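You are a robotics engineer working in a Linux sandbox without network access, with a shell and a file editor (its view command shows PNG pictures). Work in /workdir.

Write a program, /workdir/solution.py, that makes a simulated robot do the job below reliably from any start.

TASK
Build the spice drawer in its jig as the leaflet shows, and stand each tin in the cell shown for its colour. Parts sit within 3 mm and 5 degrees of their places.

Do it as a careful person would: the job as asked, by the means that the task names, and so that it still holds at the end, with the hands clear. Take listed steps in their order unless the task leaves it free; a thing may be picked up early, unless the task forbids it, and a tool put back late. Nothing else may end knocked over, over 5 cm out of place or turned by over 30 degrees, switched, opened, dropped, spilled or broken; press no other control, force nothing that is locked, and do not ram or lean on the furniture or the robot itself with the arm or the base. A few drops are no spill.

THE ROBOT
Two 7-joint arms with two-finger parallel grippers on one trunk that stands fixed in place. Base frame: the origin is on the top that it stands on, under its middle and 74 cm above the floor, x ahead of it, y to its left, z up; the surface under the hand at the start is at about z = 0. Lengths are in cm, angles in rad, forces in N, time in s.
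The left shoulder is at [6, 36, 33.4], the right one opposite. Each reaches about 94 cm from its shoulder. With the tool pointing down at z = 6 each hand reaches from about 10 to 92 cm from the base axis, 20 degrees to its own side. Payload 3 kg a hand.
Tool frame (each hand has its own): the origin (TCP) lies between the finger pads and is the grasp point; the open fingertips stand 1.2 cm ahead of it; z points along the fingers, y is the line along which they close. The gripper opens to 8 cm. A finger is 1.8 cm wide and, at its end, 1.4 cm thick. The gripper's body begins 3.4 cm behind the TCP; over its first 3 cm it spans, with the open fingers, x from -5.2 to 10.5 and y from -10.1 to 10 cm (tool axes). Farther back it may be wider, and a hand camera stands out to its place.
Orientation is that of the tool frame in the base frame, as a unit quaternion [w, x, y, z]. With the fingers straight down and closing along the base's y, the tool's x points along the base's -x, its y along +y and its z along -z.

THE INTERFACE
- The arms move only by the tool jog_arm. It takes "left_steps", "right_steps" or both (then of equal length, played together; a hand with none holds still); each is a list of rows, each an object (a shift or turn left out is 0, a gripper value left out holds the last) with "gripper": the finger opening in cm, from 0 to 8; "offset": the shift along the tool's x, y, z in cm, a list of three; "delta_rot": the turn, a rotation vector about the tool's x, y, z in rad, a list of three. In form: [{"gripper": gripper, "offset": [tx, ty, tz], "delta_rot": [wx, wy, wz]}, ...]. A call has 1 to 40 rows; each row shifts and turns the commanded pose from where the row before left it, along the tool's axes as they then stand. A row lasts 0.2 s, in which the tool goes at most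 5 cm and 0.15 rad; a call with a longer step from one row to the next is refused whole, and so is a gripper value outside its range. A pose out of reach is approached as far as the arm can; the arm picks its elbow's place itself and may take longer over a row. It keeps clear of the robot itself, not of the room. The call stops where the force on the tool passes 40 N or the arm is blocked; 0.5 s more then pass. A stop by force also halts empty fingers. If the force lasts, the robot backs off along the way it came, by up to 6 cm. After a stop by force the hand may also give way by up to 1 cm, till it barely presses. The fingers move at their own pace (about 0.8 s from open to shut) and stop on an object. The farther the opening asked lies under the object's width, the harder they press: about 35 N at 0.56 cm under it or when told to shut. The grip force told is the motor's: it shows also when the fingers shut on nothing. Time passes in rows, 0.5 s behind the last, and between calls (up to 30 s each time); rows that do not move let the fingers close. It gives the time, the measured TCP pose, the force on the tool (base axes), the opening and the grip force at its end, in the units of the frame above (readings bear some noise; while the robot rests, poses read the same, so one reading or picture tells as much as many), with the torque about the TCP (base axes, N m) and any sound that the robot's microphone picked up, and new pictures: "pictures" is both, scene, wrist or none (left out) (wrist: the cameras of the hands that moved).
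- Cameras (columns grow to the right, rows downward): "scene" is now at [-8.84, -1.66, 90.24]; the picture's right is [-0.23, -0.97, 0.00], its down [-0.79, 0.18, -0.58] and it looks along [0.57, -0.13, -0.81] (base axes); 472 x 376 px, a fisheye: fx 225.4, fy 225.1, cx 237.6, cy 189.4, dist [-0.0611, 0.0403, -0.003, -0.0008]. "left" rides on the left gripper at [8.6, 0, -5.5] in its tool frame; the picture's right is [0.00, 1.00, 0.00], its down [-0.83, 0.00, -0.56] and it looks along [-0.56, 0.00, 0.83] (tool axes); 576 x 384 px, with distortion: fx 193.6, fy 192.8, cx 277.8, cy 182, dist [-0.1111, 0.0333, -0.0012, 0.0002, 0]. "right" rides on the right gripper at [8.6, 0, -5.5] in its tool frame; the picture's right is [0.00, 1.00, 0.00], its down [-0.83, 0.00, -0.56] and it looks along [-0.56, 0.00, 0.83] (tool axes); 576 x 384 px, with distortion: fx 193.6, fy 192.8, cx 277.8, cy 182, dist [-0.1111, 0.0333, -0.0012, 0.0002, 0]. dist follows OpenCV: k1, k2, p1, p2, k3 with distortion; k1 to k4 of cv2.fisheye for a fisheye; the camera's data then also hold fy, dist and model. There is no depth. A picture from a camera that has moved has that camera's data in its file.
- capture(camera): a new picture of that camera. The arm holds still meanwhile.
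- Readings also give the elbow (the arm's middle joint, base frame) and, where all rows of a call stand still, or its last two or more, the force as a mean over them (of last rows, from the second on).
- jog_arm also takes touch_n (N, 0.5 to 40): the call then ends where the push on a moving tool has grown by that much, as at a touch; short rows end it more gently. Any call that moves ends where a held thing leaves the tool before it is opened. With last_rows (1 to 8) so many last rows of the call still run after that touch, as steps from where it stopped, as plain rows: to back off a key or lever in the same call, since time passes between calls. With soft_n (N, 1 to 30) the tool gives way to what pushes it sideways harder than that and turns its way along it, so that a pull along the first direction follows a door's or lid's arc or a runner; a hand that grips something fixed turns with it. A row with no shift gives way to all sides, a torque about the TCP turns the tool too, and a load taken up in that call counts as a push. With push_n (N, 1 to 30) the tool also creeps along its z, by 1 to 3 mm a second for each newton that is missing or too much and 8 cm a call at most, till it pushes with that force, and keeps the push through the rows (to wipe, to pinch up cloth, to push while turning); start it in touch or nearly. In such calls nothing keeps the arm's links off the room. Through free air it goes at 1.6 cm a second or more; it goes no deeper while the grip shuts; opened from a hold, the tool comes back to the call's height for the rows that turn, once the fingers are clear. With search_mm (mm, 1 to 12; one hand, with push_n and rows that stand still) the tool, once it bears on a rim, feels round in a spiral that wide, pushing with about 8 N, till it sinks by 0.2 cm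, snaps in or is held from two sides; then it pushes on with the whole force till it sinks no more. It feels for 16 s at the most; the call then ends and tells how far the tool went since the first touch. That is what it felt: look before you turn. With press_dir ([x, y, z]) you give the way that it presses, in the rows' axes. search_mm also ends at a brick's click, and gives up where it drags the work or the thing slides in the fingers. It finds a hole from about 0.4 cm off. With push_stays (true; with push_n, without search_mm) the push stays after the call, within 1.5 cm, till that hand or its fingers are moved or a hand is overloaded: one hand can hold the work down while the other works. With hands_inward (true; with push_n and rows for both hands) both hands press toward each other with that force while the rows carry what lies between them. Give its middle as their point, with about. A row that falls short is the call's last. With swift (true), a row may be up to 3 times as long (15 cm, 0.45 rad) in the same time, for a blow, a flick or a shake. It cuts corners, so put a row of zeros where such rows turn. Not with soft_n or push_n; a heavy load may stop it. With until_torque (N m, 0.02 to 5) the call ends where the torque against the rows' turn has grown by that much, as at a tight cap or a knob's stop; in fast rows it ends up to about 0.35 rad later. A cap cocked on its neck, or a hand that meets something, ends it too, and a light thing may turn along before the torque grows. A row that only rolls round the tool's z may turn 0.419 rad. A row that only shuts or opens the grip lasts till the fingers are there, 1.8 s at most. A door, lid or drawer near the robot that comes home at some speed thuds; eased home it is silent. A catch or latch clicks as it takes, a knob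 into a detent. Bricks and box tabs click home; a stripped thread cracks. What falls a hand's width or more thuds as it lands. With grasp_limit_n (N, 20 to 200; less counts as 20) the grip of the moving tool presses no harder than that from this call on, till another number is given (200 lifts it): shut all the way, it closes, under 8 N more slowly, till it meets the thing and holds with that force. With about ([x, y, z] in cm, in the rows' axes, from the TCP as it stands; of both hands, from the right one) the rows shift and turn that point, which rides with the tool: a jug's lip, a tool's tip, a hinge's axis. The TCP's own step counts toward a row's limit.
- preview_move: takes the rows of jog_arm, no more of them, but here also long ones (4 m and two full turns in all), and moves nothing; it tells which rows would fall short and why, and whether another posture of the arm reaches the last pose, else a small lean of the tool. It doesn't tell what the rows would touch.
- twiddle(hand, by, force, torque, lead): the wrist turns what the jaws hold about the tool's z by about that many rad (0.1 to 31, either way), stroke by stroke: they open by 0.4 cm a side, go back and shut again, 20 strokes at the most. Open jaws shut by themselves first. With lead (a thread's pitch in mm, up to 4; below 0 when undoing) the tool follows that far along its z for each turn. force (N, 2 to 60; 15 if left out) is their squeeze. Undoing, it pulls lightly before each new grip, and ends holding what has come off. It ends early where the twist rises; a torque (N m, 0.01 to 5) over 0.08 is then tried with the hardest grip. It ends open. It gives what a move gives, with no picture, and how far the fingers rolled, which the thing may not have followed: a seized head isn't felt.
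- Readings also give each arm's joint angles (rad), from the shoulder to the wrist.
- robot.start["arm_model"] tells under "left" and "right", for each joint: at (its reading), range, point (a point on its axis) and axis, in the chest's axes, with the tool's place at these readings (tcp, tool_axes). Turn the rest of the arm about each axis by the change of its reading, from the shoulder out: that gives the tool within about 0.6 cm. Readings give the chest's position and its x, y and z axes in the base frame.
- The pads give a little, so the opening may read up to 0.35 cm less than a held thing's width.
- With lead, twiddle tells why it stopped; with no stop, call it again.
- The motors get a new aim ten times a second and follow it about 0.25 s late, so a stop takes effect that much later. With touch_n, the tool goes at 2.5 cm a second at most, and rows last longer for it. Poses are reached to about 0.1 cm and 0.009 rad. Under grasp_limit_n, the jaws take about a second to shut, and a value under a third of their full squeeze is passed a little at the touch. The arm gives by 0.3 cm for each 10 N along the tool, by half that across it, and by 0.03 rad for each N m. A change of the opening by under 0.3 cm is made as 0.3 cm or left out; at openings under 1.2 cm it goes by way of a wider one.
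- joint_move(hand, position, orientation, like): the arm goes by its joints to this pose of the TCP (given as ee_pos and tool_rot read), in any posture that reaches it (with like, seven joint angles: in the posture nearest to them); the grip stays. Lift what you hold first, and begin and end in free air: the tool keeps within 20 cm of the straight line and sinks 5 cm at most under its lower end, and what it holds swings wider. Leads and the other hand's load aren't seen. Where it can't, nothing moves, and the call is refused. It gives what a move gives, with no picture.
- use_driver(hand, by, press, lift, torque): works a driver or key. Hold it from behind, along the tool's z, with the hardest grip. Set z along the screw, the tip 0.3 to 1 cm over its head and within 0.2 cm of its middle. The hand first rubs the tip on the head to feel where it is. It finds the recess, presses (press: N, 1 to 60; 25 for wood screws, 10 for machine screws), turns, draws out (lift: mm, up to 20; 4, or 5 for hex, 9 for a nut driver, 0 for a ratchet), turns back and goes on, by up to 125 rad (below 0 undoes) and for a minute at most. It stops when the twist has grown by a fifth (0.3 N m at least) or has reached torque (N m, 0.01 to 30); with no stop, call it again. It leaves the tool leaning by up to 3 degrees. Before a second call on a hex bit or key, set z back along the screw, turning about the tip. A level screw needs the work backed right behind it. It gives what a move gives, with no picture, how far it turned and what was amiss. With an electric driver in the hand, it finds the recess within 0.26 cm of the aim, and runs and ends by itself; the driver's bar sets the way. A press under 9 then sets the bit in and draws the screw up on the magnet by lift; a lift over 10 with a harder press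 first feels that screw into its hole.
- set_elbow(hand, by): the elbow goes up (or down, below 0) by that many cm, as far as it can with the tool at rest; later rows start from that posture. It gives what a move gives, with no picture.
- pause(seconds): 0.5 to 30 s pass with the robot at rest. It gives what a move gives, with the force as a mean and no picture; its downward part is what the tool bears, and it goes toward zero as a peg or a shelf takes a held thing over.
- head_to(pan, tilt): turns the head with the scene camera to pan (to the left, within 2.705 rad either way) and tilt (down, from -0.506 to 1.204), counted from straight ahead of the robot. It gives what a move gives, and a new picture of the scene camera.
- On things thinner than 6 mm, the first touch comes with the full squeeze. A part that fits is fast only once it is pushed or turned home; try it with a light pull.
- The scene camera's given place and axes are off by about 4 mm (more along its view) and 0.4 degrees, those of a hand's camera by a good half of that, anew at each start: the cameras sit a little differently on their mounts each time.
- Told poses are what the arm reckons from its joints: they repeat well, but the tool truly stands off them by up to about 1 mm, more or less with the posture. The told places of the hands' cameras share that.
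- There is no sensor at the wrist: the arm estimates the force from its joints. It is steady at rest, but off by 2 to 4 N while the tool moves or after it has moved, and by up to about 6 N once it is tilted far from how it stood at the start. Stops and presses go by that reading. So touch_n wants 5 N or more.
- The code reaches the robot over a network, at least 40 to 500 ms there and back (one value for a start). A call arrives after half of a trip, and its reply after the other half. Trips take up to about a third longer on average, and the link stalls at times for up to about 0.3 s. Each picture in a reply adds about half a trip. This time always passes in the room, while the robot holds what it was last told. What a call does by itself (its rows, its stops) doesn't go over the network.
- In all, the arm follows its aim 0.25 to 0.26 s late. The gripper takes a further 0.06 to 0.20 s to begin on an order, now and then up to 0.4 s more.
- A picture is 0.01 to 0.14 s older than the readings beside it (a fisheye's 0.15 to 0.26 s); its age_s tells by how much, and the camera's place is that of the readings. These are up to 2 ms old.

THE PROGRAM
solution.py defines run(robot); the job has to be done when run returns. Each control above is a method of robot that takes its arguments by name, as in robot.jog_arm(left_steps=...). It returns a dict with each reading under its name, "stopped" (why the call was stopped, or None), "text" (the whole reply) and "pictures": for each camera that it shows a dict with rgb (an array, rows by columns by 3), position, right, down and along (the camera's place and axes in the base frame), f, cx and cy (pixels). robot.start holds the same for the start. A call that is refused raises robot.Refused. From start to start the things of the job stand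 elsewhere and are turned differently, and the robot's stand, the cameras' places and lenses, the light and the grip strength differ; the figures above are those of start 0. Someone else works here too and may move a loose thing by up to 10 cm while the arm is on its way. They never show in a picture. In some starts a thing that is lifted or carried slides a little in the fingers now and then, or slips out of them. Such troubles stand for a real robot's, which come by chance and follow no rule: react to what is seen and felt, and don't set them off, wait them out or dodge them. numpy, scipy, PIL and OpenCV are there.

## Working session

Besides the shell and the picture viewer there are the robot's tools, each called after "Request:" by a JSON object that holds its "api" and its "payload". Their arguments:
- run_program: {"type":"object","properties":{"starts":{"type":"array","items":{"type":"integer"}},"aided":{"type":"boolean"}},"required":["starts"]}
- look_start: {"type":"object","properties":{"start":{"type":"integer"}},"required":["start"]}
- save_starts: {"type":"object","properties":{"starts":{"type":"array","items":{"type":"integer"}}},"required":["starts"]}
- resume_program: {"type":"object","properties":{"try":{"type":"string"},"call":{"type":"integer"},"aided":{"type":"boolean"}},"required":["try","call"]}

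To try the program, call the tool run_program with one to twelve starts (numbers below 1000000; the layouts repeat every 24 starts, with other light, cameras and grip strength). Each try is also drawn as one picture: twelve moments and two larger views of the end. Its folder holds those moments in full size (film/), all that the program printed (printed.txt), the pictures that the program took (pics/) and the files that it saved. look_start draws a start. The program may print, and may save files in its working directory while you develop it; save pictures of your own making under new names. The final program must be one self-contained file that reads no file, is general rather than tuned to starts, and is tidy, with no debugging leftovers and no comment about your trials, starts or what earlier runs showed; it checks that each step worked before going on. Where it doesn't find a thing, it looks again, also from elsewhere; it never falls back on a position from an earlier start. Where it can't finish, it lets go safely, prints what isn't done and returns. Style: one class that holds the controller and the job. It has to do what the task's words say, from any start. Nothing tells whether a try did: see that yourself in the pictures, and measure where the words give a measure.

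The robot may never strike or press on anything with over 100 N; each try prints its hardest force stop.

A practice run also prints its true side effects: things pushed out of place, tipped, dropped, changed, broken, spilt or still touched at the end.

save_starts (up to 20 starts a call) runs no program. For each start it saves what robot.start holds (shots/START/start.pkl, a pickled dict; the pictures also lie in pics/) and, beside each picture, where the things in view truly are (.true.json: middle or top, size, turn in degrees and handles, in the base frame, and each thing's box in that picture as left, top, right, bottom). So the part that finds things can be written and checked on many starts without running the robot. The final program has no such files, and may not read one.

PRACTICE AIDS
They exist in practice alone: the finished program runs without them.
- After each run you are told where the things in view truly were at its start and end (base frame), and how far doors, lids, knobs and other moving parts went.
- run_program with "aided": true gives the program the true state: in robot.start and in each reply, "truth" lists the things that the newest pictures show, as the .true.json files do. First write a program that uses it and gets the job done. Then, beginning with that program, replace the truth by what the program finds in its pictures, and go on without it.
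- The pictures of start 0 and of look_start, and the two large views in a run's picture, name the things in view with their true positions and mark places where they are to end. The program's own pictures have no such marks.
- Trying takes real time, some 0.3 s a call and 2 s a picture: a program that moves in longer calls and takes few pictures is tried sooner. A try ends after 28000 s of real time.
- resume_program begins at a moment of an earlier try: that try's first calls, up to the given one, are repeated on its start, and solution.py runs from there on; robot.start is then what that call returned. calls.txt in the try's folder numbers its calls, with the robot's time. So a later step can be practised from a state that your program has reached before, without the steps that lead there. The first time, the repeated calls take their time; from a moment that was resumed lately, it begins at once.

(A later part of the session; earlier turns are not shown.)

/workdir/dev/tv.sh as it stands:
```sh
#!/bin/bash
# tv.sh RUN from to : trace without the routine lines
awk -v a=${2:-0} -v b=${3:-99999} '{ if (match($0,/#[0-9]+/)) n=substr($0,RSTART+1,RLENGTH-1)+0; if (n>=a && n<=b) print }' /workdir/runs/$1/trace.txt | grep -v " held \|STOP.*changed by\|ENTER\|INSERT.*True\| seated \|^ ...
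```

```bash
cd /workdir; dev/tv.sh 028_start26 240 540 | grep -v "==\|preview"; dev/tv.sh 028_start26 645 760 | grep -v "preview"
```

```text
#246 DROP rear long [42.31 24.18 14.99]
#248 TROUBLE the rear long has slipped out of the fingers merit 0.73
#261 MATCH rear long [42.32 24.19] merit 0.76 [40.77 21.85 6.35] yaw -148 tilt 90 T long di [40.7, 21.8, 6.3] y-52.0 t90 [6.0, 6.6]
#264 PLAN rear long [42.19 22.96 6.35] left [37.52 -0.39 6.64 -0.53 -0.01 0.15] open 5.3 strain 0.00 1
 #267 took left w 3.44 tool in thing [0.09 0.63 1.8 -0. 222.14 -222.14]
 #280 PASSED right 0.61 T long di [41.6, 18.1, 27.0] y-71.0 t0 [25.2, 28.8]
 #290 took left w 0.54 tool in thing [0.06 0. 2.96 0. 314.16 0.]
 #292 PASSED left [41.72 18.05 26.91] pitch 0.1 T long di [41.7, 18.1, 26.9] y-71.0 t0 [25.0, 28.7]
 #300 PUT BACK [37.7 39.51 0.57] T long di [37.6, 39.6, 2.4] y0.0 t0 [0.6, 4.2]
 #319 STOP stopped in row 1 (left hand): the force on the tool passed its limit at 40 N (the readings are from after the [37.54, 39.53, 3.58] [1.5, 2.0, 1.6]
 #406 SOUND ['heard: thud']
#406 DROP short 2 [50.89 42.37 15.08]
#408 TROUBLE the short 2 has slipped out of the fingers merit 0.68
#421 MATCH short 2 [48.74 42.27] merit 0.71 [47.03 44.12 2.29] yaw 40 tilt 88 T short d [47.1, 44.1, 2.1] y5.0 t90 [1.8, 2.4]
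#424 PLAN short 2 [46.85 45.91 2.24] left [41.82 0.2 3.27 -0.1 0.02 -0.03] open 5.0 strain 0.02 1
 #427 took left w 3.49 tool in thing [-0.02 0.97 1.8 -0. 222.14 -222.14]
 #440 PASSED right 0.61 T short d [44.3, 10.0, 27.0] y-71.0 t0 [25.2, 28.8]
 #450 took left w 0.54 tool in thing [0.06 0. 3.09 0. 314.16 0.]
 #452 PASSED left [44.45 9.94 26.94] pitch 0.2 T short d [44.4, 10.0, 27.0] y-71.0 t0 [25.1, 28.8]
 #460 PUT BACK [45.98 50.63 0.66] T short d [45.9, 50.7, 2.4] y0.0 t0 [0.6, 4.2]
 #529 slip True [-0.15 -0.1 -0.01] tcp [42.64 9.88 9.93] 
 #531 slip True [-0.15 0. 0.] tcp [42.75 9.88 9.29] 
 #533 slip True [-0.15 0. -0.01] tcp [42.71 9.88 8.07] 
 #538 INSERT short 3 (0, 0) False
#538 TROUBLE the short 3 does not go into its slots merit 0.61
 #649 tin right [44.05 18.89 0.79] moved [-0.16 -0.] merit 0.64 inJ [-0.16 -0.08] T paprika [44.1, 18.8, 4.3] y47.0 t0 [0.8, 7.7]
#653 PLAN tin2 [59.32 -24.72 -0.] right [54.51 0.21 6.6 0.49 0. 0.] open 5.6 strain 0.00 1
 #654 tin right [59.44 -24.56 0.03] moved [0.12 0.15] merit 0.74 inJ T sage ti [59.5, -24.5, 3.5] y-97.0 t0 [0.0, 6.9]
 #657 took right w 3.71 tool in thing [-0.01 0. 6.65 0. 314.16 0.]
 #659 SOUND ['heard: thud']
#659 DROP tin2 [50.76 -18.88 16.42]
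#661 TROUBLE the tin2 has slipped out of the fingers merit 0.74
#674 MATCH tin2 [50.8 -18.88] merit 0.82 [57.73 -25.41 2.26] yaw 171 tilt 90 T sage ti [57.9, -25.4, 2.3] y-99.0 t90 [-0.3, 4.9]
 #683 STOP stopped in row 11 (right hand): the force on the tool passed its limit at 46 N (the readings are from after th [65.26, -10.4, 24.52] [-4.7, -1.1, -0.8]
#683 TROUBLE the right arm was stopped on its way merit 0.48
#696 MATCH tin2 [50.8 -18.88] merit 0.84 [57.73 -25.41 2.3] yaw -9 tilt 90 T sage ti [57.9, -25.4, 2.3] y-99.0 t90 [-0.3, 4.9]
 #705 STOP stopped in row 11 (right hand): the force on the tool passed its limit at 56 N (the readings are from after th [65.04, -10.63, 24.43] [-4.6, -0.9, 4.2]
#705 TROUBLE the right arm was stopped on its way merit 0.48
 #708 STOP stopped in row 6 (right hand): the force on the tool passed its limit at 44 N (the readings are from after the [52.9, -15.99, 26.11] [-3.8, -2.6, -0.4]
#708 TROUBLE the right arm was stopped on its way merit 0.48
#721 MATCH tin2 [50.8 -18.88] merit 0.83 [57.71 -25.43 2.27] yaw -10 tilt 90 T sage ti [57.9, -25.4, 2.3] y-99.0 t90 [-0.3, 4.9]
 #730 STOP stopped in row 10 (right hand): the force on the tool passed its limit at 45 N (the readings are from after th [64.89, -10.52, 24.4] [-5.1, -1.6, 1.8]
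#730 TROUBLE the right arm was stopped on its way merit 0.47
 #733 STOP stopped in row 9 (right hand): the force on the tool passed its limit at 42 N (the readings are from after the [51.88, -19.45, 25.38] [-2.9, -2.7, -0.2]
#733 TROUBLE the right arm was stopped on its way merit 0.47
 #745 STOP stopped in row 10 (right hand): the force on the tool passed its limit at 40 N (the readings are from after th [62.63, -19.67, 26.17] [-3.0, -0.7, -1.7]
#745 TROUBLE the right arm was stopped on its way merit 0.47
#749 TROUBLE the right hand does not get to its goal merit 0.47
 #752 STOP stopped in row 2 (right hand): the force on the tool passed its limit at 46 N (the readings are from after the [55.8, -29.36, 22.04] [-1.3, -0.9, 11.4]
#752 TROUBLE the right arm was stopped on its way merit 0.47
Not done: tin2, tin for cell 3, tin for cell 4, tin for cell 5, tin for cell 6, tin for cell 7, tin for cell 8, tin for cell 9, tin for cell 10.
```

```bash
cd /workdir && ls src dev && wc -l src/*.py && cat mk.sh && cat dev/tv.sh && ls -d */ | head -50
```

```text
dev:
c1.py
chaos.py
collect.py
drops.py
e1.py
e2.py
e3.py
e4.py
e5.py
e6.py
e7.py
e8.py
e9.py
ed.py
f1.py
f2.py
f3.py
f4.py
f5.py
f6.py
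ft.py
g1.py
g2.py
g3.py
g4.py
gather.py
h1.py
h2.py
h3.py
h4.py
k1.py
k2.py
k3.py
k4.py
k5.py
k6.py
k7.py
k8.py
k9.py
kin.py
lg.py
lib.py
m1.py
m2.py
m3.py
m4.py
m5.py
m6.py
m7.py
mont.py
mv.py
n1.py
n2.py
n3.py
n4.py
n5.py
o1.py
o2.py
old_fallen.py
oracle.py
p1.py
p2.py
p3.py
plot.py
q1.py
q10.py
q11.py
q2.py
q3.py
q4.py
q5.py
q6.py
q7.py
q8.py
q9.py
r1.py
rp.py
s1.py
selfie.py
sh.py
sites.py
spy.py
t0.py
tins_only.py
tr.py
tt.sh
tv.sh
viz.py
x1.py
x2.py

src:
a_head.py
b_vision.py
c_kit.py
d_tins.py
e_leaflet.py
f_arms.py
f_fallen.py
f_grips.py
g_job.py
h_boards.py
i_tins.py
   53 src/a_head.py
  300 src/b_vision.py
  119 src/c_kit.py
  119 src/d_tins.py
   30 src/e_leaflet.py
  125 src/f_arms.py
  209 src/f_fallen.py
   77 src/f_grips.py
  368 src/g_job.py
  273 src/h_boards.py
  189 src/i_tins.py
 1862 total
#!/bin/bash
cd /workdir; cat src/[a-z]_*.py "$@" > solution.py; python -m pyflakes solution.py 2>/dev/null; python -c "import solution"
#!/bin/bash
# tv.sh RUN from to : trace without the routine lines
awk -v a=${2:-0} -v b=${3:-99999} '{ if (match($0,/#[0-9]+/)) n=substr($0,RSTART+1,RLENGTH-1)+0; if (n>=a && n<=b) print }' /workdir/runs/$1/trace.txt | grep -v " held \|STOP.*changed by\|ENTER\|INSERT.*True\| seated \|^ *tins" | sed 's/  */ /g; s/\[ /[/g; s/ \]/]/g; s/ divider//; s/tin for cell /tin/' | cut -c1-${4:-190}
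dev/
pics/
runs/
shots/
src/
start0/
tmp/
```

```bash
cd /workdir && cat src/a_head.py src/c_kit.py src/f_arms.py src/f_grips.py
```

```text
"""Build the spice drawer in its jig and stand the tins in their cells. Lengths in cm, angles in rad."""
import re
from itertools import islice, product, takewhile
from types import SimpleNamespace as Record

import cv2
import numpy as np
from scipy.ndimage import gaussian_filter, gaussian_filter1d, maximum_filter
from scipy.optimize import linear_sum_assignment
from scipy.spatial import cKDTree
from scipy.spatial.transform import Rotation


# ---------------------------------------------------------------- poses (4 x 4 matrices)

def pose(place=(0, 0, 0), turn=(0, 0, 0)):
    T = np.eye(4)
    T[:3, :3] = cv2.Rodrigues(np.array(turn, float))[0]
    T[:3, 3] = place
    return T


def inverse(T):
    S = np.eye(4)
    S[:3, :3] = T[:3, :3].T
    S[:3, 3] = -T[:3, :3].T @ T[:3, 3]
    return S


def carry(T, points):
    return np.asarray(points, float) @ T[:3, :3].T + T[:3, 3]


def turn_of(T):
    return Rotation.from_matrix(T[:3, :3]).as_rotvec()


def yaw_of(T):
    return float(np.arctan2(-T[0, 1], T[1, 1]))


def wrap(angle):
    return (angle + np.pi) % (2 * np.pi) - np.pi


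def downward(place=(0, 0, 0), yaw=0.0, pitch=0.0, roll=0.0):
    """Tool pose with the fingers down. A positive pitch tips them away from the camera's side, a roll to the left."""
    return pose(place, (0, 0, yaw)) @ pose(turn=(roll, 0, 0)) @ pose(turn=(0, np.pi - pitch, 0))


def shifted(T, by):
    return pose(by) @ T


# ---------------------------------------------------------------- the kit
# The jig's frame lies on the table under the middle of the drawer front's inner face, x towards the back.
# A board's frame lies in the middle of its lower edge, x along it.

STRAIGHT_IN = [(0, -0.25, 0), (0, -1.25, 0)]
ONE_END_FIRST = [(-0.25, 0.05, 0.012), (-0.25, -0.35, 0.025), (0.12, -0.35, 0.025), (0.12, -0.75, 0), (0, -1.25, 0)]


def mirrored(*boxes):
    return list(boxes) + [(x0, x1, -y1, -y0, z0, z1) for x0, x1, y0, y1, z0, z1 in boxes]


def notches(places, y0, y1, z0, z1, half=0.35):
    return [(x - half, x + half, y0, y1, z0, z1) for x in places]


def divider_shape(half, slots, chamfered, mouth):
    """A divider whose top is chamfered to that distance on both sides of some places."""
    return make_shape([(-half, half, -0.3, 0.3, 0, 3.6)], slots + notches(chamfered, -0.3, 0.3, 3.45, 3.6, mouth),
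                      vague=notches(np.add.outer(chamfered, (-mouth, mouth)).ravel(), -1, 1, 3.4, 3.5, 0.05))


def side_shape(inner):
    return make_shape([(-9.6, 10.4, -0.6, 0.6, 0, 5.2), (-10.4, -9.6, -0.3, 0.3, 0, 5.2)],
                      notches((-4.3, 1.7, 8), 0, 0.6 * inner, 0, 5.2),
                      vague=[(7.4, 8.6, -1, 1, -1, 6), (-11, -9.61, -1, 1, -1, 6)])


def joined(a, b):
    return Record(lines=np.r_[a.lines, b.lines + a.lines.max() + 1],
                  **{key: np.r_[getattr(a, key), getattr(b, key)] for key in ('blocks', 'points', 'axes')})


def make_board(name, shape, racked, place, yaw=0.0, grip=0.0, entries=((6.0, 0),), way_in=STRAIGHT_IN, drop=0.0, twin=None):
    """A board with its places in rack and drawer, and how it is handled.

    grip: where along it the fingers go. entries: the heights of its foot at which it meets slots, each with a shift
    along it that keeps its shoulder free. way_in: its shifts along and down, and its tilts, from just over a slot on.
    drop: how far over the floor the hand must leave it to stay off the drawer's front. twin: an axis about which it
    may be turned round."""
    low, high = shape.blocks[:, :, 0].min(0), shape.blocks[:, :, 1].max(0)
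    middle = pose((0, 0, high[2] / 2))
    twins = [pose()] + ([middle @ pose(turn=np.pi * np.array(twin)) @ inverse(middle)] if twin else [])
    return Record(name=name, shape=shape, half=high[0], thick=high[1] - low[1], height=high[2], twins=twins,
                  racked=pose((*racked, RACK_FLOOR)), seated=pose((*place, FLOOR), (0, 0, yaw)),
                  grip=grip, entries=entries, way_in=way_in, drop=drop,
                  lane=None, marks=None, tries=0, tried=[], frame=None, lost=None, steps=0, astray=False, done=False)


def make_boards():
    """The boards in the order of the leaflet."""
    side = dict(grip=-1.0, entries=((FRONT_TOP, 0.25), (3.7, -0.02)))
    across, short = dict(yaw=-np.pi / 2, way_in=ONE_END_FIRST), dict(grip=2.15, entries=((6.0, -0.1), (2.6, 0)))
    return [make_board('left side', LEFT_SIDE, (7.1, 21.5), (9.6, 15.3), **side),
            make_board('right side', RIGHT_SIDE, (7.1, 25.2), (9.6, -15.3), **side),
            make_board('back', BACK, (7.5, 28.9), (17.6, 0), twin=(0, 1, 0), **across),
            make_board('rear long divider', LONG, (7.5, 32.6), (11.3, 0), twin=(0, 0, 1), **across),
            make_board('front long divider', LONG, (7.5, 36.3), (5.3, 0), twin=(0, 0, 1), drop=1.3, **across)] + [
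        make_board(f'short divider {k + 1}', SHORT, racked, (10.65, 6 * k - 9), **short)
        for k, racked in enumerate([(15.9, 40), (15.9, 43.7), (-1, 40), (-1, 43.7)])]


FLOOR, RACK_FLOOR, FRONT_TOP = 0.8, 0.6, 8.2
SLOTS = (-9, -3, 3, 9)
DRAWER = joined(make_shape([(0, 18.25, -15.9, 15.9, 0, FLOOR), (-1.6, 0, -17.5, 17.5, 0, FRONT_TOP)],
                           mirrored((-0.83, 0, 14.95, 15.65, FLOOR, FRONT_TOP))),
                make_shape([(-2.07, -1.6, -17.5, 17.5, 0, FRONT_TOP)]))
RACK = make_shape([(-8.4, 23.2, y, y + 0.8, 0, 1.8) for k, half in enumerate([0.7] * 3 + [0.4] * 4)
                   for y in 21.5 + 3.7 * k + np.array([half, -half - 0.8])] + [(-8.4, 23.2, 20, 44.9, 0, RACK_FLOOR)],
                  vague=[(-9, 24, 19, 46, -1, 1.7)], spacing=0.7)
FITTINGS = make_shape([(-5.5, -2.07, -2, 2, 2, 6)] + mirrored((18.1, 21.5, 13.6, 17.2, 0, 3.6)), spacing=50)
FRONT = make_shape([(-1.62, 0.02, -17.52, 17.52, FLOOR, FRONT_TOP + 0.02)], spacing=50)
TRUNK = make_shape([(-7.5, 7.5, -7.5, 7.5, 0, 4), (-7, 4, -4, 4, 0, 22)] + mirrored((-1, 13, 29, 43, 0, 22)), spacing=50)
LEFT_SIDE, RIGHT_SIDE = side_shape(-1), side_shape(1)
BACK = make_shape([(-14.7, 14.7, -0.6, 0.6, 0, 5.2), (-15.25, 15.25, -0.3, 0.3, 0, 5.2)],
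                  notches(SLOTS, -0.6, -0.05, 0, 5.2),
                  vague=[(14.6, 16, -1, 1, -1, 6), (-16, -14.6, -1, 1, -1, 6)])
LONG = divider_shape(15.23, notches(SLOTS, -0.3, 0.3, 1.77, 3.6), SLOTS, 0.5)
SHORT = divider_shape(6.7, notches((-5.35, 0.65), -0.3, 0.3, 0, 1.83), (-6.7, 6.7), 0.15)


def gripper_shape(opening):
    """What of the hand shows in its own camera, a little enlarged, in the tool's frame."""
    half = opening / 2
    return make_shape([(-3.4, 3.4, -10.2, 10.2, -9, -3.3)] + mirrored(
        (-1.1, 1.1, half - 0.02, half + 1.6, -1.2, 1.4), (-1.25, 1.25, half + 0.2, half + 2.3, -2.2, -1.2),
        (-1.25, 1.25, half + 0.2, half + 2.9, -3.3, -2.2)), spacing=50)


def colour_steps(view, points):
    """The colour steps along rows of points in the tool's frame, each scaled to under 1."""
    image = np.log(cv2.GaussianBlur(view.rgb, (0, 0), 0.8) + 12)
    steps = 30 * np.diff(sample(image, project(view, carry(world(view.tool), points))), axis=-2)
    return steps / (np.linalg.norm(steps, axis=-1, keepdims=True) + 1)


def top_marks(board, view):
    """How the top of a held board shows in the hand's camera, along two rows."""
    ends = carry(relative(board.frame), grid((-board.half - 0.15, board.half + 0.15), [0], [board.height]))
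    eye, top = relative(view.camera)[:3, 3], ends[:, 2].mean()
    xs = eye[0] - (top - eye[2]) * np.tan(np.arange(-0.15, 1.27, 0.005))
    xs = xs[(xs > ends[:, 0].min()) & (xs < ends[:, 0].max())]
    points = np.array([grid(xs, [side * board.thick], [top]) for side in (-0.3, 0.3)])
    return Record(points=points, steps=colour_steps(view, points), slid=0.0)


def slip_of(marks, view):
    """How a board has moved in the fingers since its marks were noted: along, down, and in tilt."""
    slips = grid(span(0.5, 0.05), span(0.7, 0.1) + 0.4, span(0.24, 0.01))
    x, y, z = np.moveaxis(marks.points, -1, 0)
    scores = -0.03 * np.log1p(((slips / (0.1, 0.05, 0.02)) ** 2).sum(1))
    for part in np.array_split(np.arange(len(slips)), 20):
        along, down, tilt = slips[part].T[:, :, None, None]
        c, s = np.cos(tilt), np.sin(tilt)
        steps = colour_steps(view, np.stack([along + c * x + s * z, y + 0 * c, down + c * z - s * x], -1))
        scores[part] += (steps * marks.steps).sum(-1).clip(0).sum((1, 2)) / (marks.steps ** 2).sum()
    return slips[scores.argmax()]



# ---------------------------------------------------------------- arms, and ways for them

CRUISE = 17.0
MOUNT_ERROR = (0.17, 0.17, 0.17, 0.003, 0.003, 0.003)
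ARM_ERROR = (0.05, 0.05, 0.05, 0.0015, 0.0015, 0.0015)
ARM_JITTER = (0.01, 0.01, 0.01, 0.0004, 0.0004, 0.0004)


def make_hand(start, name):
    model, tool = start['arm_model'][name], pose(start[name + '_ee_pos'])
    tool[:3, :3] = Rotation.from_matrix(np.transpose(model['tool_axes'])).as_matrix()
    told = inverse(tool) @ told_pose(start['pictures'][name])
    return Record(name=name, side=1 if name == 'left' else -1, load=None, parked=False, rolled=False, trail=[],
                  told=told, mount=make_frame(told, play=make_play(MOUNT_ERROR)),
                  shoulder=np.add(model['point'][0], start['chest position'])[:2])


def hand_room(opening):
    """The boxes that a hand and its wrist fill, in the tool's frame."""
    half = opening / 2
    body = [(-3.2, 3.2, -10.3, 10.3, -16, -3.4), (-5.4, 10.8, -2.2, 2.2, -11, -4), (-5.5, 5.5, -5.5, 5.5, -28, -11)]
    fingers = mirrored((-0.9, 0.9, half, half + 1.5, -1.2, 1.2), (-1.1, 1.1, half, half + 2.8, -3.4, -1.2))
    return np.reshape(body + fingers, (-1, 3, 2))


def bounds(points):
    return np.c_[points.min(0), points.max(0)]


def surface(blocks, spacing=1.5):
    """Points all over the tops and sides of some boxes."""
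    clouds = []
    for block in blocks:
        points = grid(*[np.linspace(low, high, int((high - low) / spacing) + 2) for low, high in block])
        clouds.append(points[(points == block[:, 1]).any(1) | (points[:, :2] == block[:2, 0]).any(1)])
    return np.concatenate(clouds)


def column(foot, top, radius):
    return np.concatenate([ring(radius, 0, span(3, 0.4)) + centre for centre in np.linspace(foot, top, 12)])


def gap_to(cloud, room, T):
    """The gap between a cloud of points and the boxes of a room at that pose."""
    points = carry(inverse(T), cloud).T.copy()
    return min(np.sqrt((np.maximum(np.maximum(box[:, :1] - points, points - box[:, 1:]), 0) ** 2).sum(0).min())
               for box in room)


def clearance(cloud, room, T):
    """The same, or the gap to the table if that is less."""
    above = T[2, 3] + (room * T[2, :3, None]).min(2).sum(1).min()
    return min(above, gap_to(cloud, room, T)) if above > 0 else above


def polar(hand, T):
    """A tool pose about the hand's shoulder: radius, bearing, height, yaw off the bearing, pitch, roll."""
    x, y = T[:2, 3] - hand.shoulder
    bearing, middle = np.arctan2(y, x), -hand.side * np.pi / 4
    return np.array([np.hypot(x, y), bearing, T[2, 3], middle + wrap(yaw_of(T) - bearing - middle),
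                     np.arctan2(-T[2, 0], -T[2, 2]), np.arcsin(T[2, 1].clip(-1, 1))])


def from_polar(hand, radius, bearing, z, yaw=0.0, pitch=0.0, roll=0.0):
    x, y = hand.shoulder + radius * np.array([np.cos(bearing), np.sin(bearing)])
    return downward((x, y, z), yaw + bearing, pitch, roll)


def strain(hand, T):
    """How awkward a pose is, by the wrist's place and twist: 0 at ease, about 1 at the arm's limits."""
    wrist, twist = carry(T, (0, 0, -20.7)), abs(polar(hand, T)[3] * hand.side + 0.5)
    own = np.linalg.norm(wrist - (*hand.shoulder, 33.4))
    other, mast = (np.linalg.norm(wrist[:2] - place) for place in (hand.shoulder * (1, -1), 0))
    return twist / 20 + max((35 - own) / 9, (own - 70) / 9, (33 - other) / 13, (17 - mast) / 7, (3 - wrist[0]) / 6,
                            (twist - 1.7) / 1.1, 0)


def sweep(hand, stops):
    """Closely spaced poses through some polar ones."""
    poses = []
    for a, b in zip(stops, stops[1:]):
        count = int(np.ceil(np.linalg.norm((b - a) / (4, 4 / max(a[0], b[0]), 4, 0.13, 0.13, 0.13))))
        poses += [from_polar(hand, *stop) for stop in np.linspace(a, b, count + 1)[1:]]
    return poses


def porch(hand, stop):
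    """For a polar pose between the two arms' feet: the one in front of the robot by which it is entered and left."""
    T = from_polar(hand, *stop)
    x, y, _ = T[:3, 3]
    return polar(hand, shifted(T, (28 - x, np.clip(y, -10, 10) - y, 0))) if x < 20 and abs(y) < 30 else stop


def ways(hand, start, goal, room, cloud, height=CRUISE):
    """Ways up, around the shoulder and down again on which the room stays clear of the cloud."""
    a, b = polar(hand, start), polar(hand, goal)
    for z, radius in product((height, height + 8, 40), (None, 48, 36, 60)):
        over_a, over_b = (np.r_[p[:2], max(p[2], z), p[3:]] for p in (a, b))
        out_a, out_b = (porch(hand, p) for p in (over_a, over_b)) if apart(start, goal)[0] > 6 else (over_a, over_b)
        inner = [np.r_[radius, p[1:4], 0, 0] for p in (out_a, out_b) if radius]
        across = sweep(hand, [over_a, out_a, *inner, out_b, over_b])
        margin = min([1.2] + [clearance(cloud, room, T) - 0.1 for T in across[:1] + across[-1:]])
        if margin > 0 and all(clearance(cloud, room, T) > margin for T in across):
            yield sweep(hand, [a, over_a]) + across + sweep(hand, [over_b, b])[:-1] + [goal]


def rows_through(poses, step=4.5, turn=0.14):
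    """The rows of jog_arm that lead from the first pose through the others, each making up for the last's rounding."""
    rows, reached = [], poses[0]
    for a, b in zip(poses, poses[1:]):
        change = inverse(a) @ b
        shift, spin = change[:3, 3], turn_of(change)
        count = int(max(np.linalg.norm(shift) / step, np.linalg.norm(spin) / turn)) + 1
        for part in np.linspace(0, 1, count + 1)[1:]:
            change = inverse(reached) @ a @ pose(part * shift, part * spin)
            rows.append({'offset': change[:3, 3].round(2).tolist(), 'delta_rot': turn_of(change).round(3).tolist()})
            reached = reached @ pose(*rows[-1].values())
    return rows


def apart(A, B):
    """How far two poses differ: in place, and in turn."""
    return np.linalg.norm(A[:3, 3] - B[:3, 3]), np.linalg.norm(turn_of(inverse(A) @ B))


# ---------------------------------------------------------------- ways to hold things

def cap_hold(lean):
    """A way to take a tin by its cap, to stand it up, with the fingers leaning so far off its axis: the tool's pose on
    the tin, its pose over a spot as it sets the tin down, and the width between the fingers."""
    local = downward((0, 0, 5.4 + 1.2 * np.cos(lean) + 0.9 * np.sin(abs(lean))), 0, lean)
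    return Record(local=local, rest=local, width=2 * CAP_RADIUS, stands=True)


def body_hold(local, pitch, width):
    """The same for a way to take a tin with the fingertips, to lay it down elsewhere."""
    back = pose((0, 0, -0.6))
    return Record(local=local @ back, rest=downward((0, 0, TIN_RADIUS), 0, pitch) @ back, width=width, stands=False)


CAP_HOLDS = [cap_hold(lean) for lean in (0, -0.3, 0.3, -0.55, 0.55, -0.8, 0.8, -1.05, -1.25)]
BODY_HOLDS = [body_hold(downward((0, 0, z), 0, pitch + side * np.pi / 2), pitch, 2 * TIN_RADIUS)
              for pitch, z, side in product((0, -0.35, 0.3, -0.7), (3, 1.5), (1, -1))]
BODY_HOLDS += [body_hold(pose((0, 0, TIN_TOP / 2), (side * np.pi / 2, 0, 0)), 0, TIN_TOP) for side in (1, -1)]


def raised(T, by):
    """A tool pose moved up as steeply as it can be without moving along the line on which the fingers close."""
    up = np.eye(3)[2] - T[2, 1] * T[:3, 1]
    return shifted(T, by * up / np.linalg.norm(up))


def grips_about(hand, axis, local, cloud, opening, gap, most):
    """The poses, turned about an axis, in which the hand has room and no more than that strain; the easiest first."""
    cloud, room = cloud[np.linalg.norm(cloud - axis[:3, 3], axis=1) < 36], hand_room(opening)
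    grips = [axis @ pose(turn=(0, 0, turn)) @ local for turn in np.arange(36) * np.pi / 18]
    grips = [T for T in grips if abs(T[2, 1]) < 0.3 and T[2, 2] < -0.3 and strain(hand, T) < most]
    grips.sort(key=lambda T: strain(hand, T) + abs(T[2, 1]) + T[2, 2])
    return (T for T in grips if all(clearance(cloud, room, raised(T, up)) > gap for up in (0, 2, 5, 10)))


def end_hold(board):
    """The pose on a board of the hand that takes it by its end, to turn it upright."""
    return downward((board.half - 1.4, 0, board.height / 2), np.pi, np.pi / 2)


def board_holds(board):
    """Ways to take a board from each of its four sides: the tool's pose on it before and after the closing fingers
    have twisted it straight, its width, their opening, and how much can go wrong."""
    for side in range(4):
        width, extent = (board.height, board.thick) if side % 2 else (board.thick, board.height)
        depths = (extent + 0.6, extent - 0.08, extent - 0.25) if side % 2 else (1.8, 1.3, 0.8)
        for twist, pitch, (rank, depth), slack in product(span(0.45 if side % 2 else 0.9, 0.15), (0, 0.2, -0.3, -0.6),
                                                          enumerate(depths), (1.4, 0.7)):
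            pinched = min(depth, extent)
            seat = middle_of(board) @ pose(turn=(side * np.pi / 2, 0, 0)) @ pose((0, 0, (extent - pinched) / 2))
            tool = downward((0, 0, pinched / 2 - depth + 1.2 * np.cos(pitch) + 0.9 * np.sin(abs(pitch))), 0, pitch)
            yield Record(before=seat @ pose(turn=(twist, 0, 0)) @ tool, after=seat @ tool, width=width, from_top=not side,
                         opening=width / np.cos(twist) + (2 * depth - pinched) * np.tan(abs(twist)) + slack,
                         risk=(side > 0) + abs(twist) + 2 * twist ** 2 + abs(pitch) + 0.3 * rank + 0.6 / slack)


def board_grips(hand, board, T, cloud):
    """The grips in which the hand has room for a board that lies as T, the surest first. The fingertips may just
    touch down. A grip that isn't from the board's top leaves room for the other hand at its end."""
    options = []
    for twin, hold in product(board.twins, board_holds(board)):
        grip = T @ twin @ hold.before
        if grip[2, 2] < -0.6 and abs(grip[2, 1]) < 0.6:
            for along in span(board.half - 1.8, 1.2):
                moved = shifted(grip, along * (T @ twin)[:3, 0])
                options.append((hold.risk + abs(along) / 8, strain(hand, moved), moved, hold, along))
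    cloud, own = cloud[np.linalg.norm(cloud - T[:3, 3], axis=1) < 45], carry(T, surface(board.shape.blocks, 0.7))
    other_hand = surface(np.array([[(2, 20), (-10.5, 10.5), (-10.5, 10.5)]]), 2) + (board.half, 0, board.height / 2)
    for _, strained, grip, hold, along in sorted(options, key=lambda option: option[0] + option[1]):
        room, after = hand_room(hold.opening), shifted(hold.after, (along, 0, 0))
        if (strained < 1.15 and all(clearance(cloud, room, raised(grip, up)) > 0.1 for up in (0.2, 1.5, 4, 9))
                and clearance(cloud, room[:3], grip) > 0.25 and gap_to(own, room, grip) > 0.05
                and (hold.from_top or gap_to(other_hand, room, after) > 0.7)):
            yield Record(pose=grip, held=inverse(after), width=hold.width, opening=hold.opening)
```

```bash
cd /workdir && cat src/g_job.py
```

```text
# ---------------------------------------------------------------- the job

SEATED = (0.04, 0.04, 0.02, 0.004, 0.001, 0.002)
RACKED = (0.3, 0.1, 0.03, 0.02, 0, 0.003)
HELD = (0.12, 0.01, 0.1, 0.001, 0.002, 0.001)
NUDGES = [(0, 0), (0, 0), (0.08, 0), (-0.08, 0), (0, 0.08), (0, -0.08)]
ROOMY, TIGHT = Record(slack=1.8, gap=0.5), Record(slack=0.8, gap=0.1)
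HANDOVER = downward((46, 5, 27), 1.9, np.pi / 2)
LOOKOUTS = [(0, 0), (-6, 5), (0, -20), (0, 20), (-18, 0), (14, 0), (-14, -30), (10, -38)]
MOST_STEPS = 20


class Job:
    """The controller and the job. A step that goes wrong raises RuntimeError, and leaves noted what is where."""

    def __init__(self, robot):
        self.robot, self.now = robot, robot.start
        self.left, self.right = self.hands = [make_hand(robot.start, name) for name in ('left', 'right')]
        self.jig, self.page, self.discs, self.fixtures = None, None, None, []
        self.boards = make_boards()
        self.tins = [make_tin(f'tin for cell {k + 1}', cell) for k, cell in enumerate(CELLS)]

    # ------------------------------------------------------------ what is where

    def tool(self, hand):
        w, *axis = self.now[hand.name + '_tool_rot']
        return pose(self.now[hand.name + '_ee_pos'], Rotation.from_quat([*axis, w]).as_rotvec())

    def width(self, hand):
        return self.now[hand.name + '_width']

    def holder(self, thing):
        return next((hand for hand in self.hands if hand.load is thing), None)

    def pose_of(self, thing):
        hand = self.holder(thing)
        return self.tool(hand) @ relative(thing.frame) if hand else world(thing.frame)

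    def put(self, thing, frame, hand=None):
        """Note where a thing is now: in the room, or in that hand."""
        if self.holder(thing):
            self.holder(thing).load = None
        if hand:
            hand.load = thing
        thing.frame = frame

    def lose(self, thing, why):
        thing.lost, thing.done, thing.astray = self.pose_of(thing), False, True
        self.put(thing, None)
        raise RuntimeError(f'the {thing.name} {why}')

    def scenery(self, *spared):
        """The frames of all that is known to stand about."""
        spared += (self.left.load, self.right.load)
        frames = [thing.frame for thing in self.boards + self.tins if not any(thing is other for other in spared)]
        return [frame for frame in [self.jig, self.page, *self.fixtures, *frames] if frame]

    def built(self):
        return [self.jig] + [board.frame for board in self.boards if board.done]

    def obstacles(self, *spared, spacing=1.5):
        """Points on the robot's trunk and on the scenery."""
        clouds = [column((0, 0, 0), (0, 0, 4), 8), column((0, 0, 0), (-4, 0, 40), 4)]
        clouds += [column((6, y, 0), (6, y, 33), 7) for y in (-36, 36)]
        for frame in self.scenery(*spared):
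            clouds.append(carry(world(frame), TIN_SURFACE if frame.shape is TIN else surface(frame.shape.blocks, spacing)))
        return np.concatenate(clouds)

    def room(self, hand):
        """The boxes that a hand and its load fill."""
        room = hand_room(self.width(hand))
        if hand.load:
            corners = grid(*bounds(surface(hand.load.shape.blocks, 99)))
            room = np.r_[room, [bounds(carry(relative(hand.load.frame), corners))]]
        return room

    # ------------------------------------------------------------ moving

    def jog(self, hand, rows, **options):
        """Play the rows. Tells whether they ran to their end."""
        hand.parked = False
        for first in range(0, len(rows), 40):
            self.now = self.robot.jog_arm(**{hand.name + '_steps': rows[first:first + 40]}, **options)
            for each in self.hands:
                if each.load and (self.width(each) < 0.3 or each is hand and 'left the tool' in str(self.now['stopped'])):
                    self.lose(each.load, 'has slipped out of the fingers')
            if self.now['stopped']:
                return False
        return True

    def move(self, hand, *poses, step=4.5, **options):
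        return self.jog(hand, rows_through([self.tool(hand), *poses], step), **options)

    def slide(self, hand, by, step=2.0, **options):
        return self.move(hand, shifted(self.tool(hand), by), step=step, **options)

    def to_height(self, hand, z, step=2.0, **options):
        return self.slide(hand, (0, 0, z - self.tool(hand)[2, 3]), step, **options)

    def grip(self, hand, opening):
        self.jog(hand, [{'gripper': float(min(opening, 8))}])
        return self.width(hand)

    def release(self, hand, opening, lift=5):
        self.grip(hand, opening)
        self.move(hand, raised(self.tool(hand), lift), step=1.5)

    def can_follow(self, hand, poses):
        """Whether the arm reaches the last of these poses and misses those on the way by a trifle at most."""
        poses = [self.tool(hand)] + poses[::-(len(poses) // 41 + 1)][::-1]
        try:
            text = self.robot.preview_move(**{hand.name + '_steps': rows_through(poses, 400, 7)})['text']
        except self.robot.Refused:
            return False
        miss = re.search(r'fall short: row ([\d, ]+).*?short by ([\d.]+) cm', text)
        if miss and float(miss[2]) < 1.2:
            rows = [int(row) for row in miss[1].split(',')]
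            return len(rows) < 3 and all(poses[row][2, 3] > 13 for row in rows) and rows[-1] < len(poses) - 2
        return 'fall short' not in text

    def other(self, hand):
        return self.right if hand is self.left else self.left

    def way_to(self, hand, goal, height=CRUISE, tries=12, then=()):
        """A clear way to the goal that the arm can follow, and from which it can go on to more poses. Or None.

        From an awkward pose it may begin by going back the way that the hand came."""
        room, cloud, other, leads = self.room(hand), self.obstacles(), self.other(hand), [[]]
        if other.load:
            cloud = np.r_[cloud, carry(self.tool(other), surface(self.room(other)))]
        if strain(hand, self.tool(hand)) > 0.4:
            back = list(takewhile(lambda T: clearance(cloud, room, T) > 0.1, hand.trail[::-1]))
            leads += [back[:len(back) * k // 3] for k in (1, 2) if len(back) > 5]
        for lead in leads:
            for way in islice(ways(hand, lead[-1] if lead else self.tool(hand), goal, room, cloud, height), tries):
                if self.can_follow(hand, [*lead, *way, *then]):
                    return lead + way
        return None

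    def make_room_for(self, hand):
        other = self.other(hand)
        if self.jig and not other.parked and not other.load:
            self.park(other)

    def follow(self, hand, way):
        if not way:
            raise RuntimeError(f'the {hand.name} hand finds no way')
        hand.trail = []
        if not self.move(hand, *way):
            raise RuntimeError(f'the {hand.name} arm was stopped on its way')
        hand.trail = way
        if np.any(np.greater(apart(self.tool(hand), way[-1]), (0.3, 0.02))):
            self.move(hand, way[-1])
        if np.any(np.greater(apart(self.tool(hand), way[-1]), (0.5, 0.04))):
            raise RuntimeError(f'the {hand.name} hand does not get to its goal')

    def travel(self, hand, goal, height=CRUISE):
        self.make_room_for(hand)
        self.follow(hand, self.way_to(hand, goal, height))

    def park(self, hand):
        if not hand.parked:
            self.follow(hand, self.way_to(hand, downward((30, 62 * hand.side, 35), 0.5 * hand.side), 33))
            hand.parked = True

    def approach(self, hand, thing, grip, opening):
        """Bring the open hand over a grip that wasn't tried on the thing yet. Tells whether it got there."""
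        if any(each is hand and np.all(np.less(apart(grip, T), (0.5, 0.1))) for each, T in thing.tried):
            return False
        thing.tried.append((hand, grip))
        self.make_room_for(hand)
        way = self.way_to(hand, raised(grip, 5), tries=2, then=[grip])
        if way:
            self.grip(hand, opening)
            self.follow(hand, way)
        return bool(way)

    def clasp(self, hand, thing, grip, width, before=None):
        """Feel down into a grip and shut the fingers. If they don't find the thing there, back off; it is lost."""
        opening, before = self.width(hand), raised(grip, 2.3) if before is None else before
        self.move(hand, before)
        self.move(hand, grip, step=0.5, touch_n=10)
        if apart(self.tool(hand), grip)[0] < 0.4 and abs(self.grip(hand, 0) - width) < 0.35:
            return
        self.grip(hand, opening)
        self.move(hand, before, step=1)
        if self.holder(thing):
            raise RuntimeError(f'the {hand.name} hand does not get hold of the {thing.name}')
        self.lose(thing, 'is not between the fingers')

    def take(self, hand, thing, grip, width, held):
        """Clasp a thing that is to sit in the hand like that, and note how it does."""
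        self.clasp(hand, thing, grip, width)
        short = (inverse(self.tool(hand)) @ grip)[:3, 3] * (1, 0, 1)
        self.put(thing, make_frame(shifted(held, short), shape=thing.shape), hand)

    # ------------------------------------------------------------ looking

    def look(self, hand, error=ARM_JITTER):
        picture = self.robot.capture(camera=hand.name)['pictures'][hand.name]
        tool = make_frame(told_pose(picture) @ inverse(hand.told), play=make_play(error),
                          shape=gripper_shape(max(self.width(hand), 0.1)))
        return make_view(picture, make_frame(hand.mount.local, tool, hand.mount.play), tool)

    def look_from(self, hand, goal, height=CRUISE):
        self.travel(hand, goal, height)
        return self.look(hand, ARM_ERROR)

    def look_around(self, point):
        """Views down on a place from four sides, by the hand that gets there more easily."""
        def goals(hand):
            radius, bearing = polar(hand, pose(point))[:2]
            radius = radius.clip(29, 62)
            return [from_polar(hand, radius + out, bearing + across / radius, 21, -across / 40, pitch)
                    for out, across, pitch in ((1.8, -11, -0.1), (1.8, 4, -0.1), (11, 11, -0.6), (11, -4, -0.6))]

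        hand = min(self.hands, key=lambda h: sum(strain(h, T) for T in goals(h)) + 0.3 * h.parked
                   + abs(polar(h, pose(point))[0] - 45) / 20)
        self.make_room_for(hand)
        self.grip(hand, 0)
        views = []
        for goal in goals(hand):
            way = self.way_to(hand, goal, 21, 3) or self.way_to(hand, shifted(goal, (-3, 0, 7)), 28, 3)
            if way:
                self.follow(hand, way)
                views.append(self.look(hand, ARM_ERROR))
        return views

    def stage(self, views, bodies, tin_shape=TIN):
        """Have the views match these bodies; the rest of the scenery only hides them."""
        screens = [frame for frame in self.scenery() if not any(frame is body for body in bodies)]
        for view in views:
            view.bodies = [facing(view, body, tin_shape) if body.shape is TIN else body for body in bodies]
            view.screens = screens + ([view.tool] if view.tool else [])

    def at_jig(self, x, y, z, yaw=0.0, pitch=0.0):
        return downward((*carry(world(self.jig), (x, y, 0))[:2], z), yaw_of(world(self.jig)) + yaw, pitch)

    def match_around(self, thing, point):
        """The likeliest pose of a lost thing around a point on the table, and how sure it is."""
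        views, front = self.look_around((*point, 0)), make_frame(pose(), self.jig, shape=FRONT)
        if len(views) < 2:
            return thing.lost, 0.0
        self.stage(views, [])
        for view in views:
            view.screens = [front, make_frame(pose(), shape=TRUNK)] + view.screens
        return best_match(views, thing, np.r_[point, 3], [front] + [board.frame for board in self.boards if board.frame])

    def locate(self, thing):
        """Look for a lost thing where it was lost, and then farther off."""
        for offset in LOOKOUTS:
            point = thing.lost[:2, 3] + offset
            T, merit = self.match_around(thing, point)
            middle = (T @ middle_of(thing))[:2, 3]
            if merit > LIKELY and np.linalg.norm(middle - point) > (9 if merit > SURE else 3):
                T, merit = self.match_around(thing, middle)
            if merit > SURE:
                return self.put(thing, make_frame(tidied(T) if thing.shape is TIN else T, shape=thing.shape))
        thing.steps += MOST_STEPS // 2
        raise RuntimeError(f'the {thing.name} is not found')

    # ------------------------------------------------------------ the survey

    def overview(self, aside):
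        """Views of the whole table: by the head, with both arms out of its way, and by the hands from high up."""
        self.park(self.right)
        self.park(self.left)
        picture = self.robot.capture(camera='scene')['pictures']['scene']
        views = [make_view(picture, make_frame(told_pose(picture), play=make_play((0.4, 0.4, 0.5, 0.005, 0.005, 0.005))))]
        for hand, places in ((self.right, [(38, -48), (56, -42), (54, -12), (33, -15)]), (self.left, [(33, 10)])):
            self.park(self.other(hand))
            self.grip(hand, 0)
            views += [self.look_from(hand, downward((x - abs(aside) / 3, y + aside, 33), 0, -0.44), 33) for x, y in places]
        return views

    def find_jig(self, views):
        jig = make_frame(pose((30, 5, 0)), play=make_play((1, 1, 0, 0, 0, 0.05)), shape=DRAWER)
        views = [views[0], *views[-2:]]
        self.jig, self.page, self.fixtures = None, None, []
        for board in self.boards:
            board.frame = None
        self.stage(views, [jig])
        search(views, jig, grid(span(14, 0.6), span(35, 0.6), [0], [0], [0], span(0.18, 0.06)), 1.6)
        search(views[1:], jig, grid(span(2, 0.25), span(2, 0.25), [0], [0], [0], span(0.06, 0.02)))
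        fit(views[1:], [jig.play])
        if found_share(jig) < 0.45:
            raise RuntimeError('the jig is not found')
        rebase(jig)
        self.jig, self.fixtures = jig, [make_frame(pose(), jig, shape=shape) for shape in (RACK, FITTINGS)]
        for board in self.boards:
            self.rack(board, board.racked[0, 3])

    def find_leaflet(self, views):
        foot = make_frame(world(self.jig) @ pose((25, 0, 0)), play=make_play((1, 1, 0, 0, 0, 0.05)))
        self.page = make_frame(pose(turn=(0, PAGE_LEAN, 0)), foot, make_play((0, 0, 0.3, 0, 0.02, 0)), PAGE)
        self.stage(views, [self.page])
        search(views, self.page, grid(span(6, 0.5), span(6, 0.5), [0], [0], [0], span(0.15, 0.025)), 2, foot)
        fit(views, [foot.play, self.page.play], (8, 6, 4, 3, 2))
        if found_share(self.page) < 0.4:
            raise RuntimeError('the leaflet is not found')

    def read_leaflet(self, views):
        foot = self.page.parent
        close = self.look_from(self.left, downward(carry(world(foot), (-6, -11, 15)), yaw_of(world(foot)), 0.26))
        self.stage(views + [close], [self.page])
        fit(views + [close], [foot.play, self.page.play])
        self.discs = disc_colours(close, self.page)

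    def calibrate(self, views):
        """Find how the cameras sit on their mounts from how the drawer looks from several sides."""
        close = []
        for hand, places in ((self.right, [(10, -14, 14, 0.3), (9, -6, 14, 1.57), (12, -8, 20, 0.9, -0.17)]),
                             (self.left, [(10, -14, 14), (9, -2, 14, 0.87), (14, 0, 22, 0, -0.17), (9, 6, 14, -1.57)])):
            self.grip(hand, 8)
            goals = [self.at_jig(*place) for place in places]
            close += [self.look_from(hand, goal) for goal in goals if strain(hand, goal) < 0.9]
        wrists = views[1:] + close
        self.stage(views + close, [self.jig])
        for view in close:
            rebase(self.jig)
            supposed = self.jig.local
            search([view], self.jig, grid(span(0.7, 0.1), span(0.7, 0.1), span(0.4, 0.1), [0], [0], [0]), 1.0)
            view.tool.play.off[:3] = (supposed - self.jig.local)[:3, 3] @ view.tool.local[:3, :3]
            self.jig.local = supposed
        mounts = [self.left.mount, self.right.mount]
        fit(wrists, [frame.play for frame in [self.jig] + mounts + [view.tool for view in wrists]], (4, 3, 3, 2))
        if found_share(self.jig) < 0.5:
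            raise RuntimeError('the drawer does not look as it should')
        fit(views[:1], [views[0].camera.play])
        rebase(self.jig, (0.15, 0.15, 0.07, 0.002, 0.002, 0.004))
        for hand in self.hands:
            hand.mount = make_frame(relative(hand.mount), play=make_play((0.08, 0.04, 0.04, 0.0015, 0.0015, 0.0015)))

    def find_tins(self, views):
        """Find the tins, and tell by their colours which is which."""
        self.stage(views, [])
        feet, scores = tin_map(views, np.arange(-6, 76, 0.4), np.arange(-68, 40, 0.4))
        for frame, taken in ((self.jig, [(-4, 22, -19, 19, -1, 1), (-8, 23, 19, 46, -1, 1)]),
                             (self.page.parent, [(-1, 18, -22, 22, -1, 1)]),
                             (make_frame(pose()), [(-9, 8, -7, 7, -1, 1)] + mirrored((-9, 13, 27, 45, -1, 1)))):
            scores[within(carry(inverse(world(frame)), feet), np.reshape(taken, (-1, 3, 2)))] = 0
        guesses = peaks(feet, scores, len(self.tins) + 2)
        frames = [make_frame(pose(foot), play=make_play((0.5, 0.5, 0, 0, 0, 0)), shape=TIN) for foot, _ in guesses]
        self.stage(views[1:], frames)
        fit(views[1:], [frame.play for frame in frames])
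        merits = [score + found_share(*[v.bodies[k] for v in views[1:]]) / 2 for k, (_, score) in enumerate(guesses)]
        frames = [frames[k] for k in np.argsort(merits)[::-1][:len(self.tins)] if merits[k] > 0.55]
        if len(frames) < len(self.tins):
            raise RuntimeError('not all tins are found')
        self.stage(views, frames)
        seen, shown = tints([[tin_colour(view, frame) for frame in frames] for view in views]), tints([self.discs])
        if np.isnan(seen).any():
            raise RuntimeError('not all tins show their colour')
        for tin, choice in zip(self.tins, linear_sum_assignment(((shown[:, None] - seen) ** 2).sum(-1))[1]):
            tin.frame = frames[choice]
            for view in views[1:]:
                note_colours(view, tin)

    def survey(self, aside):
        views = self.overview(aside)
        self.find_jig(views)
        self.find_leaflet(views)
        self.calibrate(views)
        self.read_leaflet(views)
        self.find_tins(views)
```

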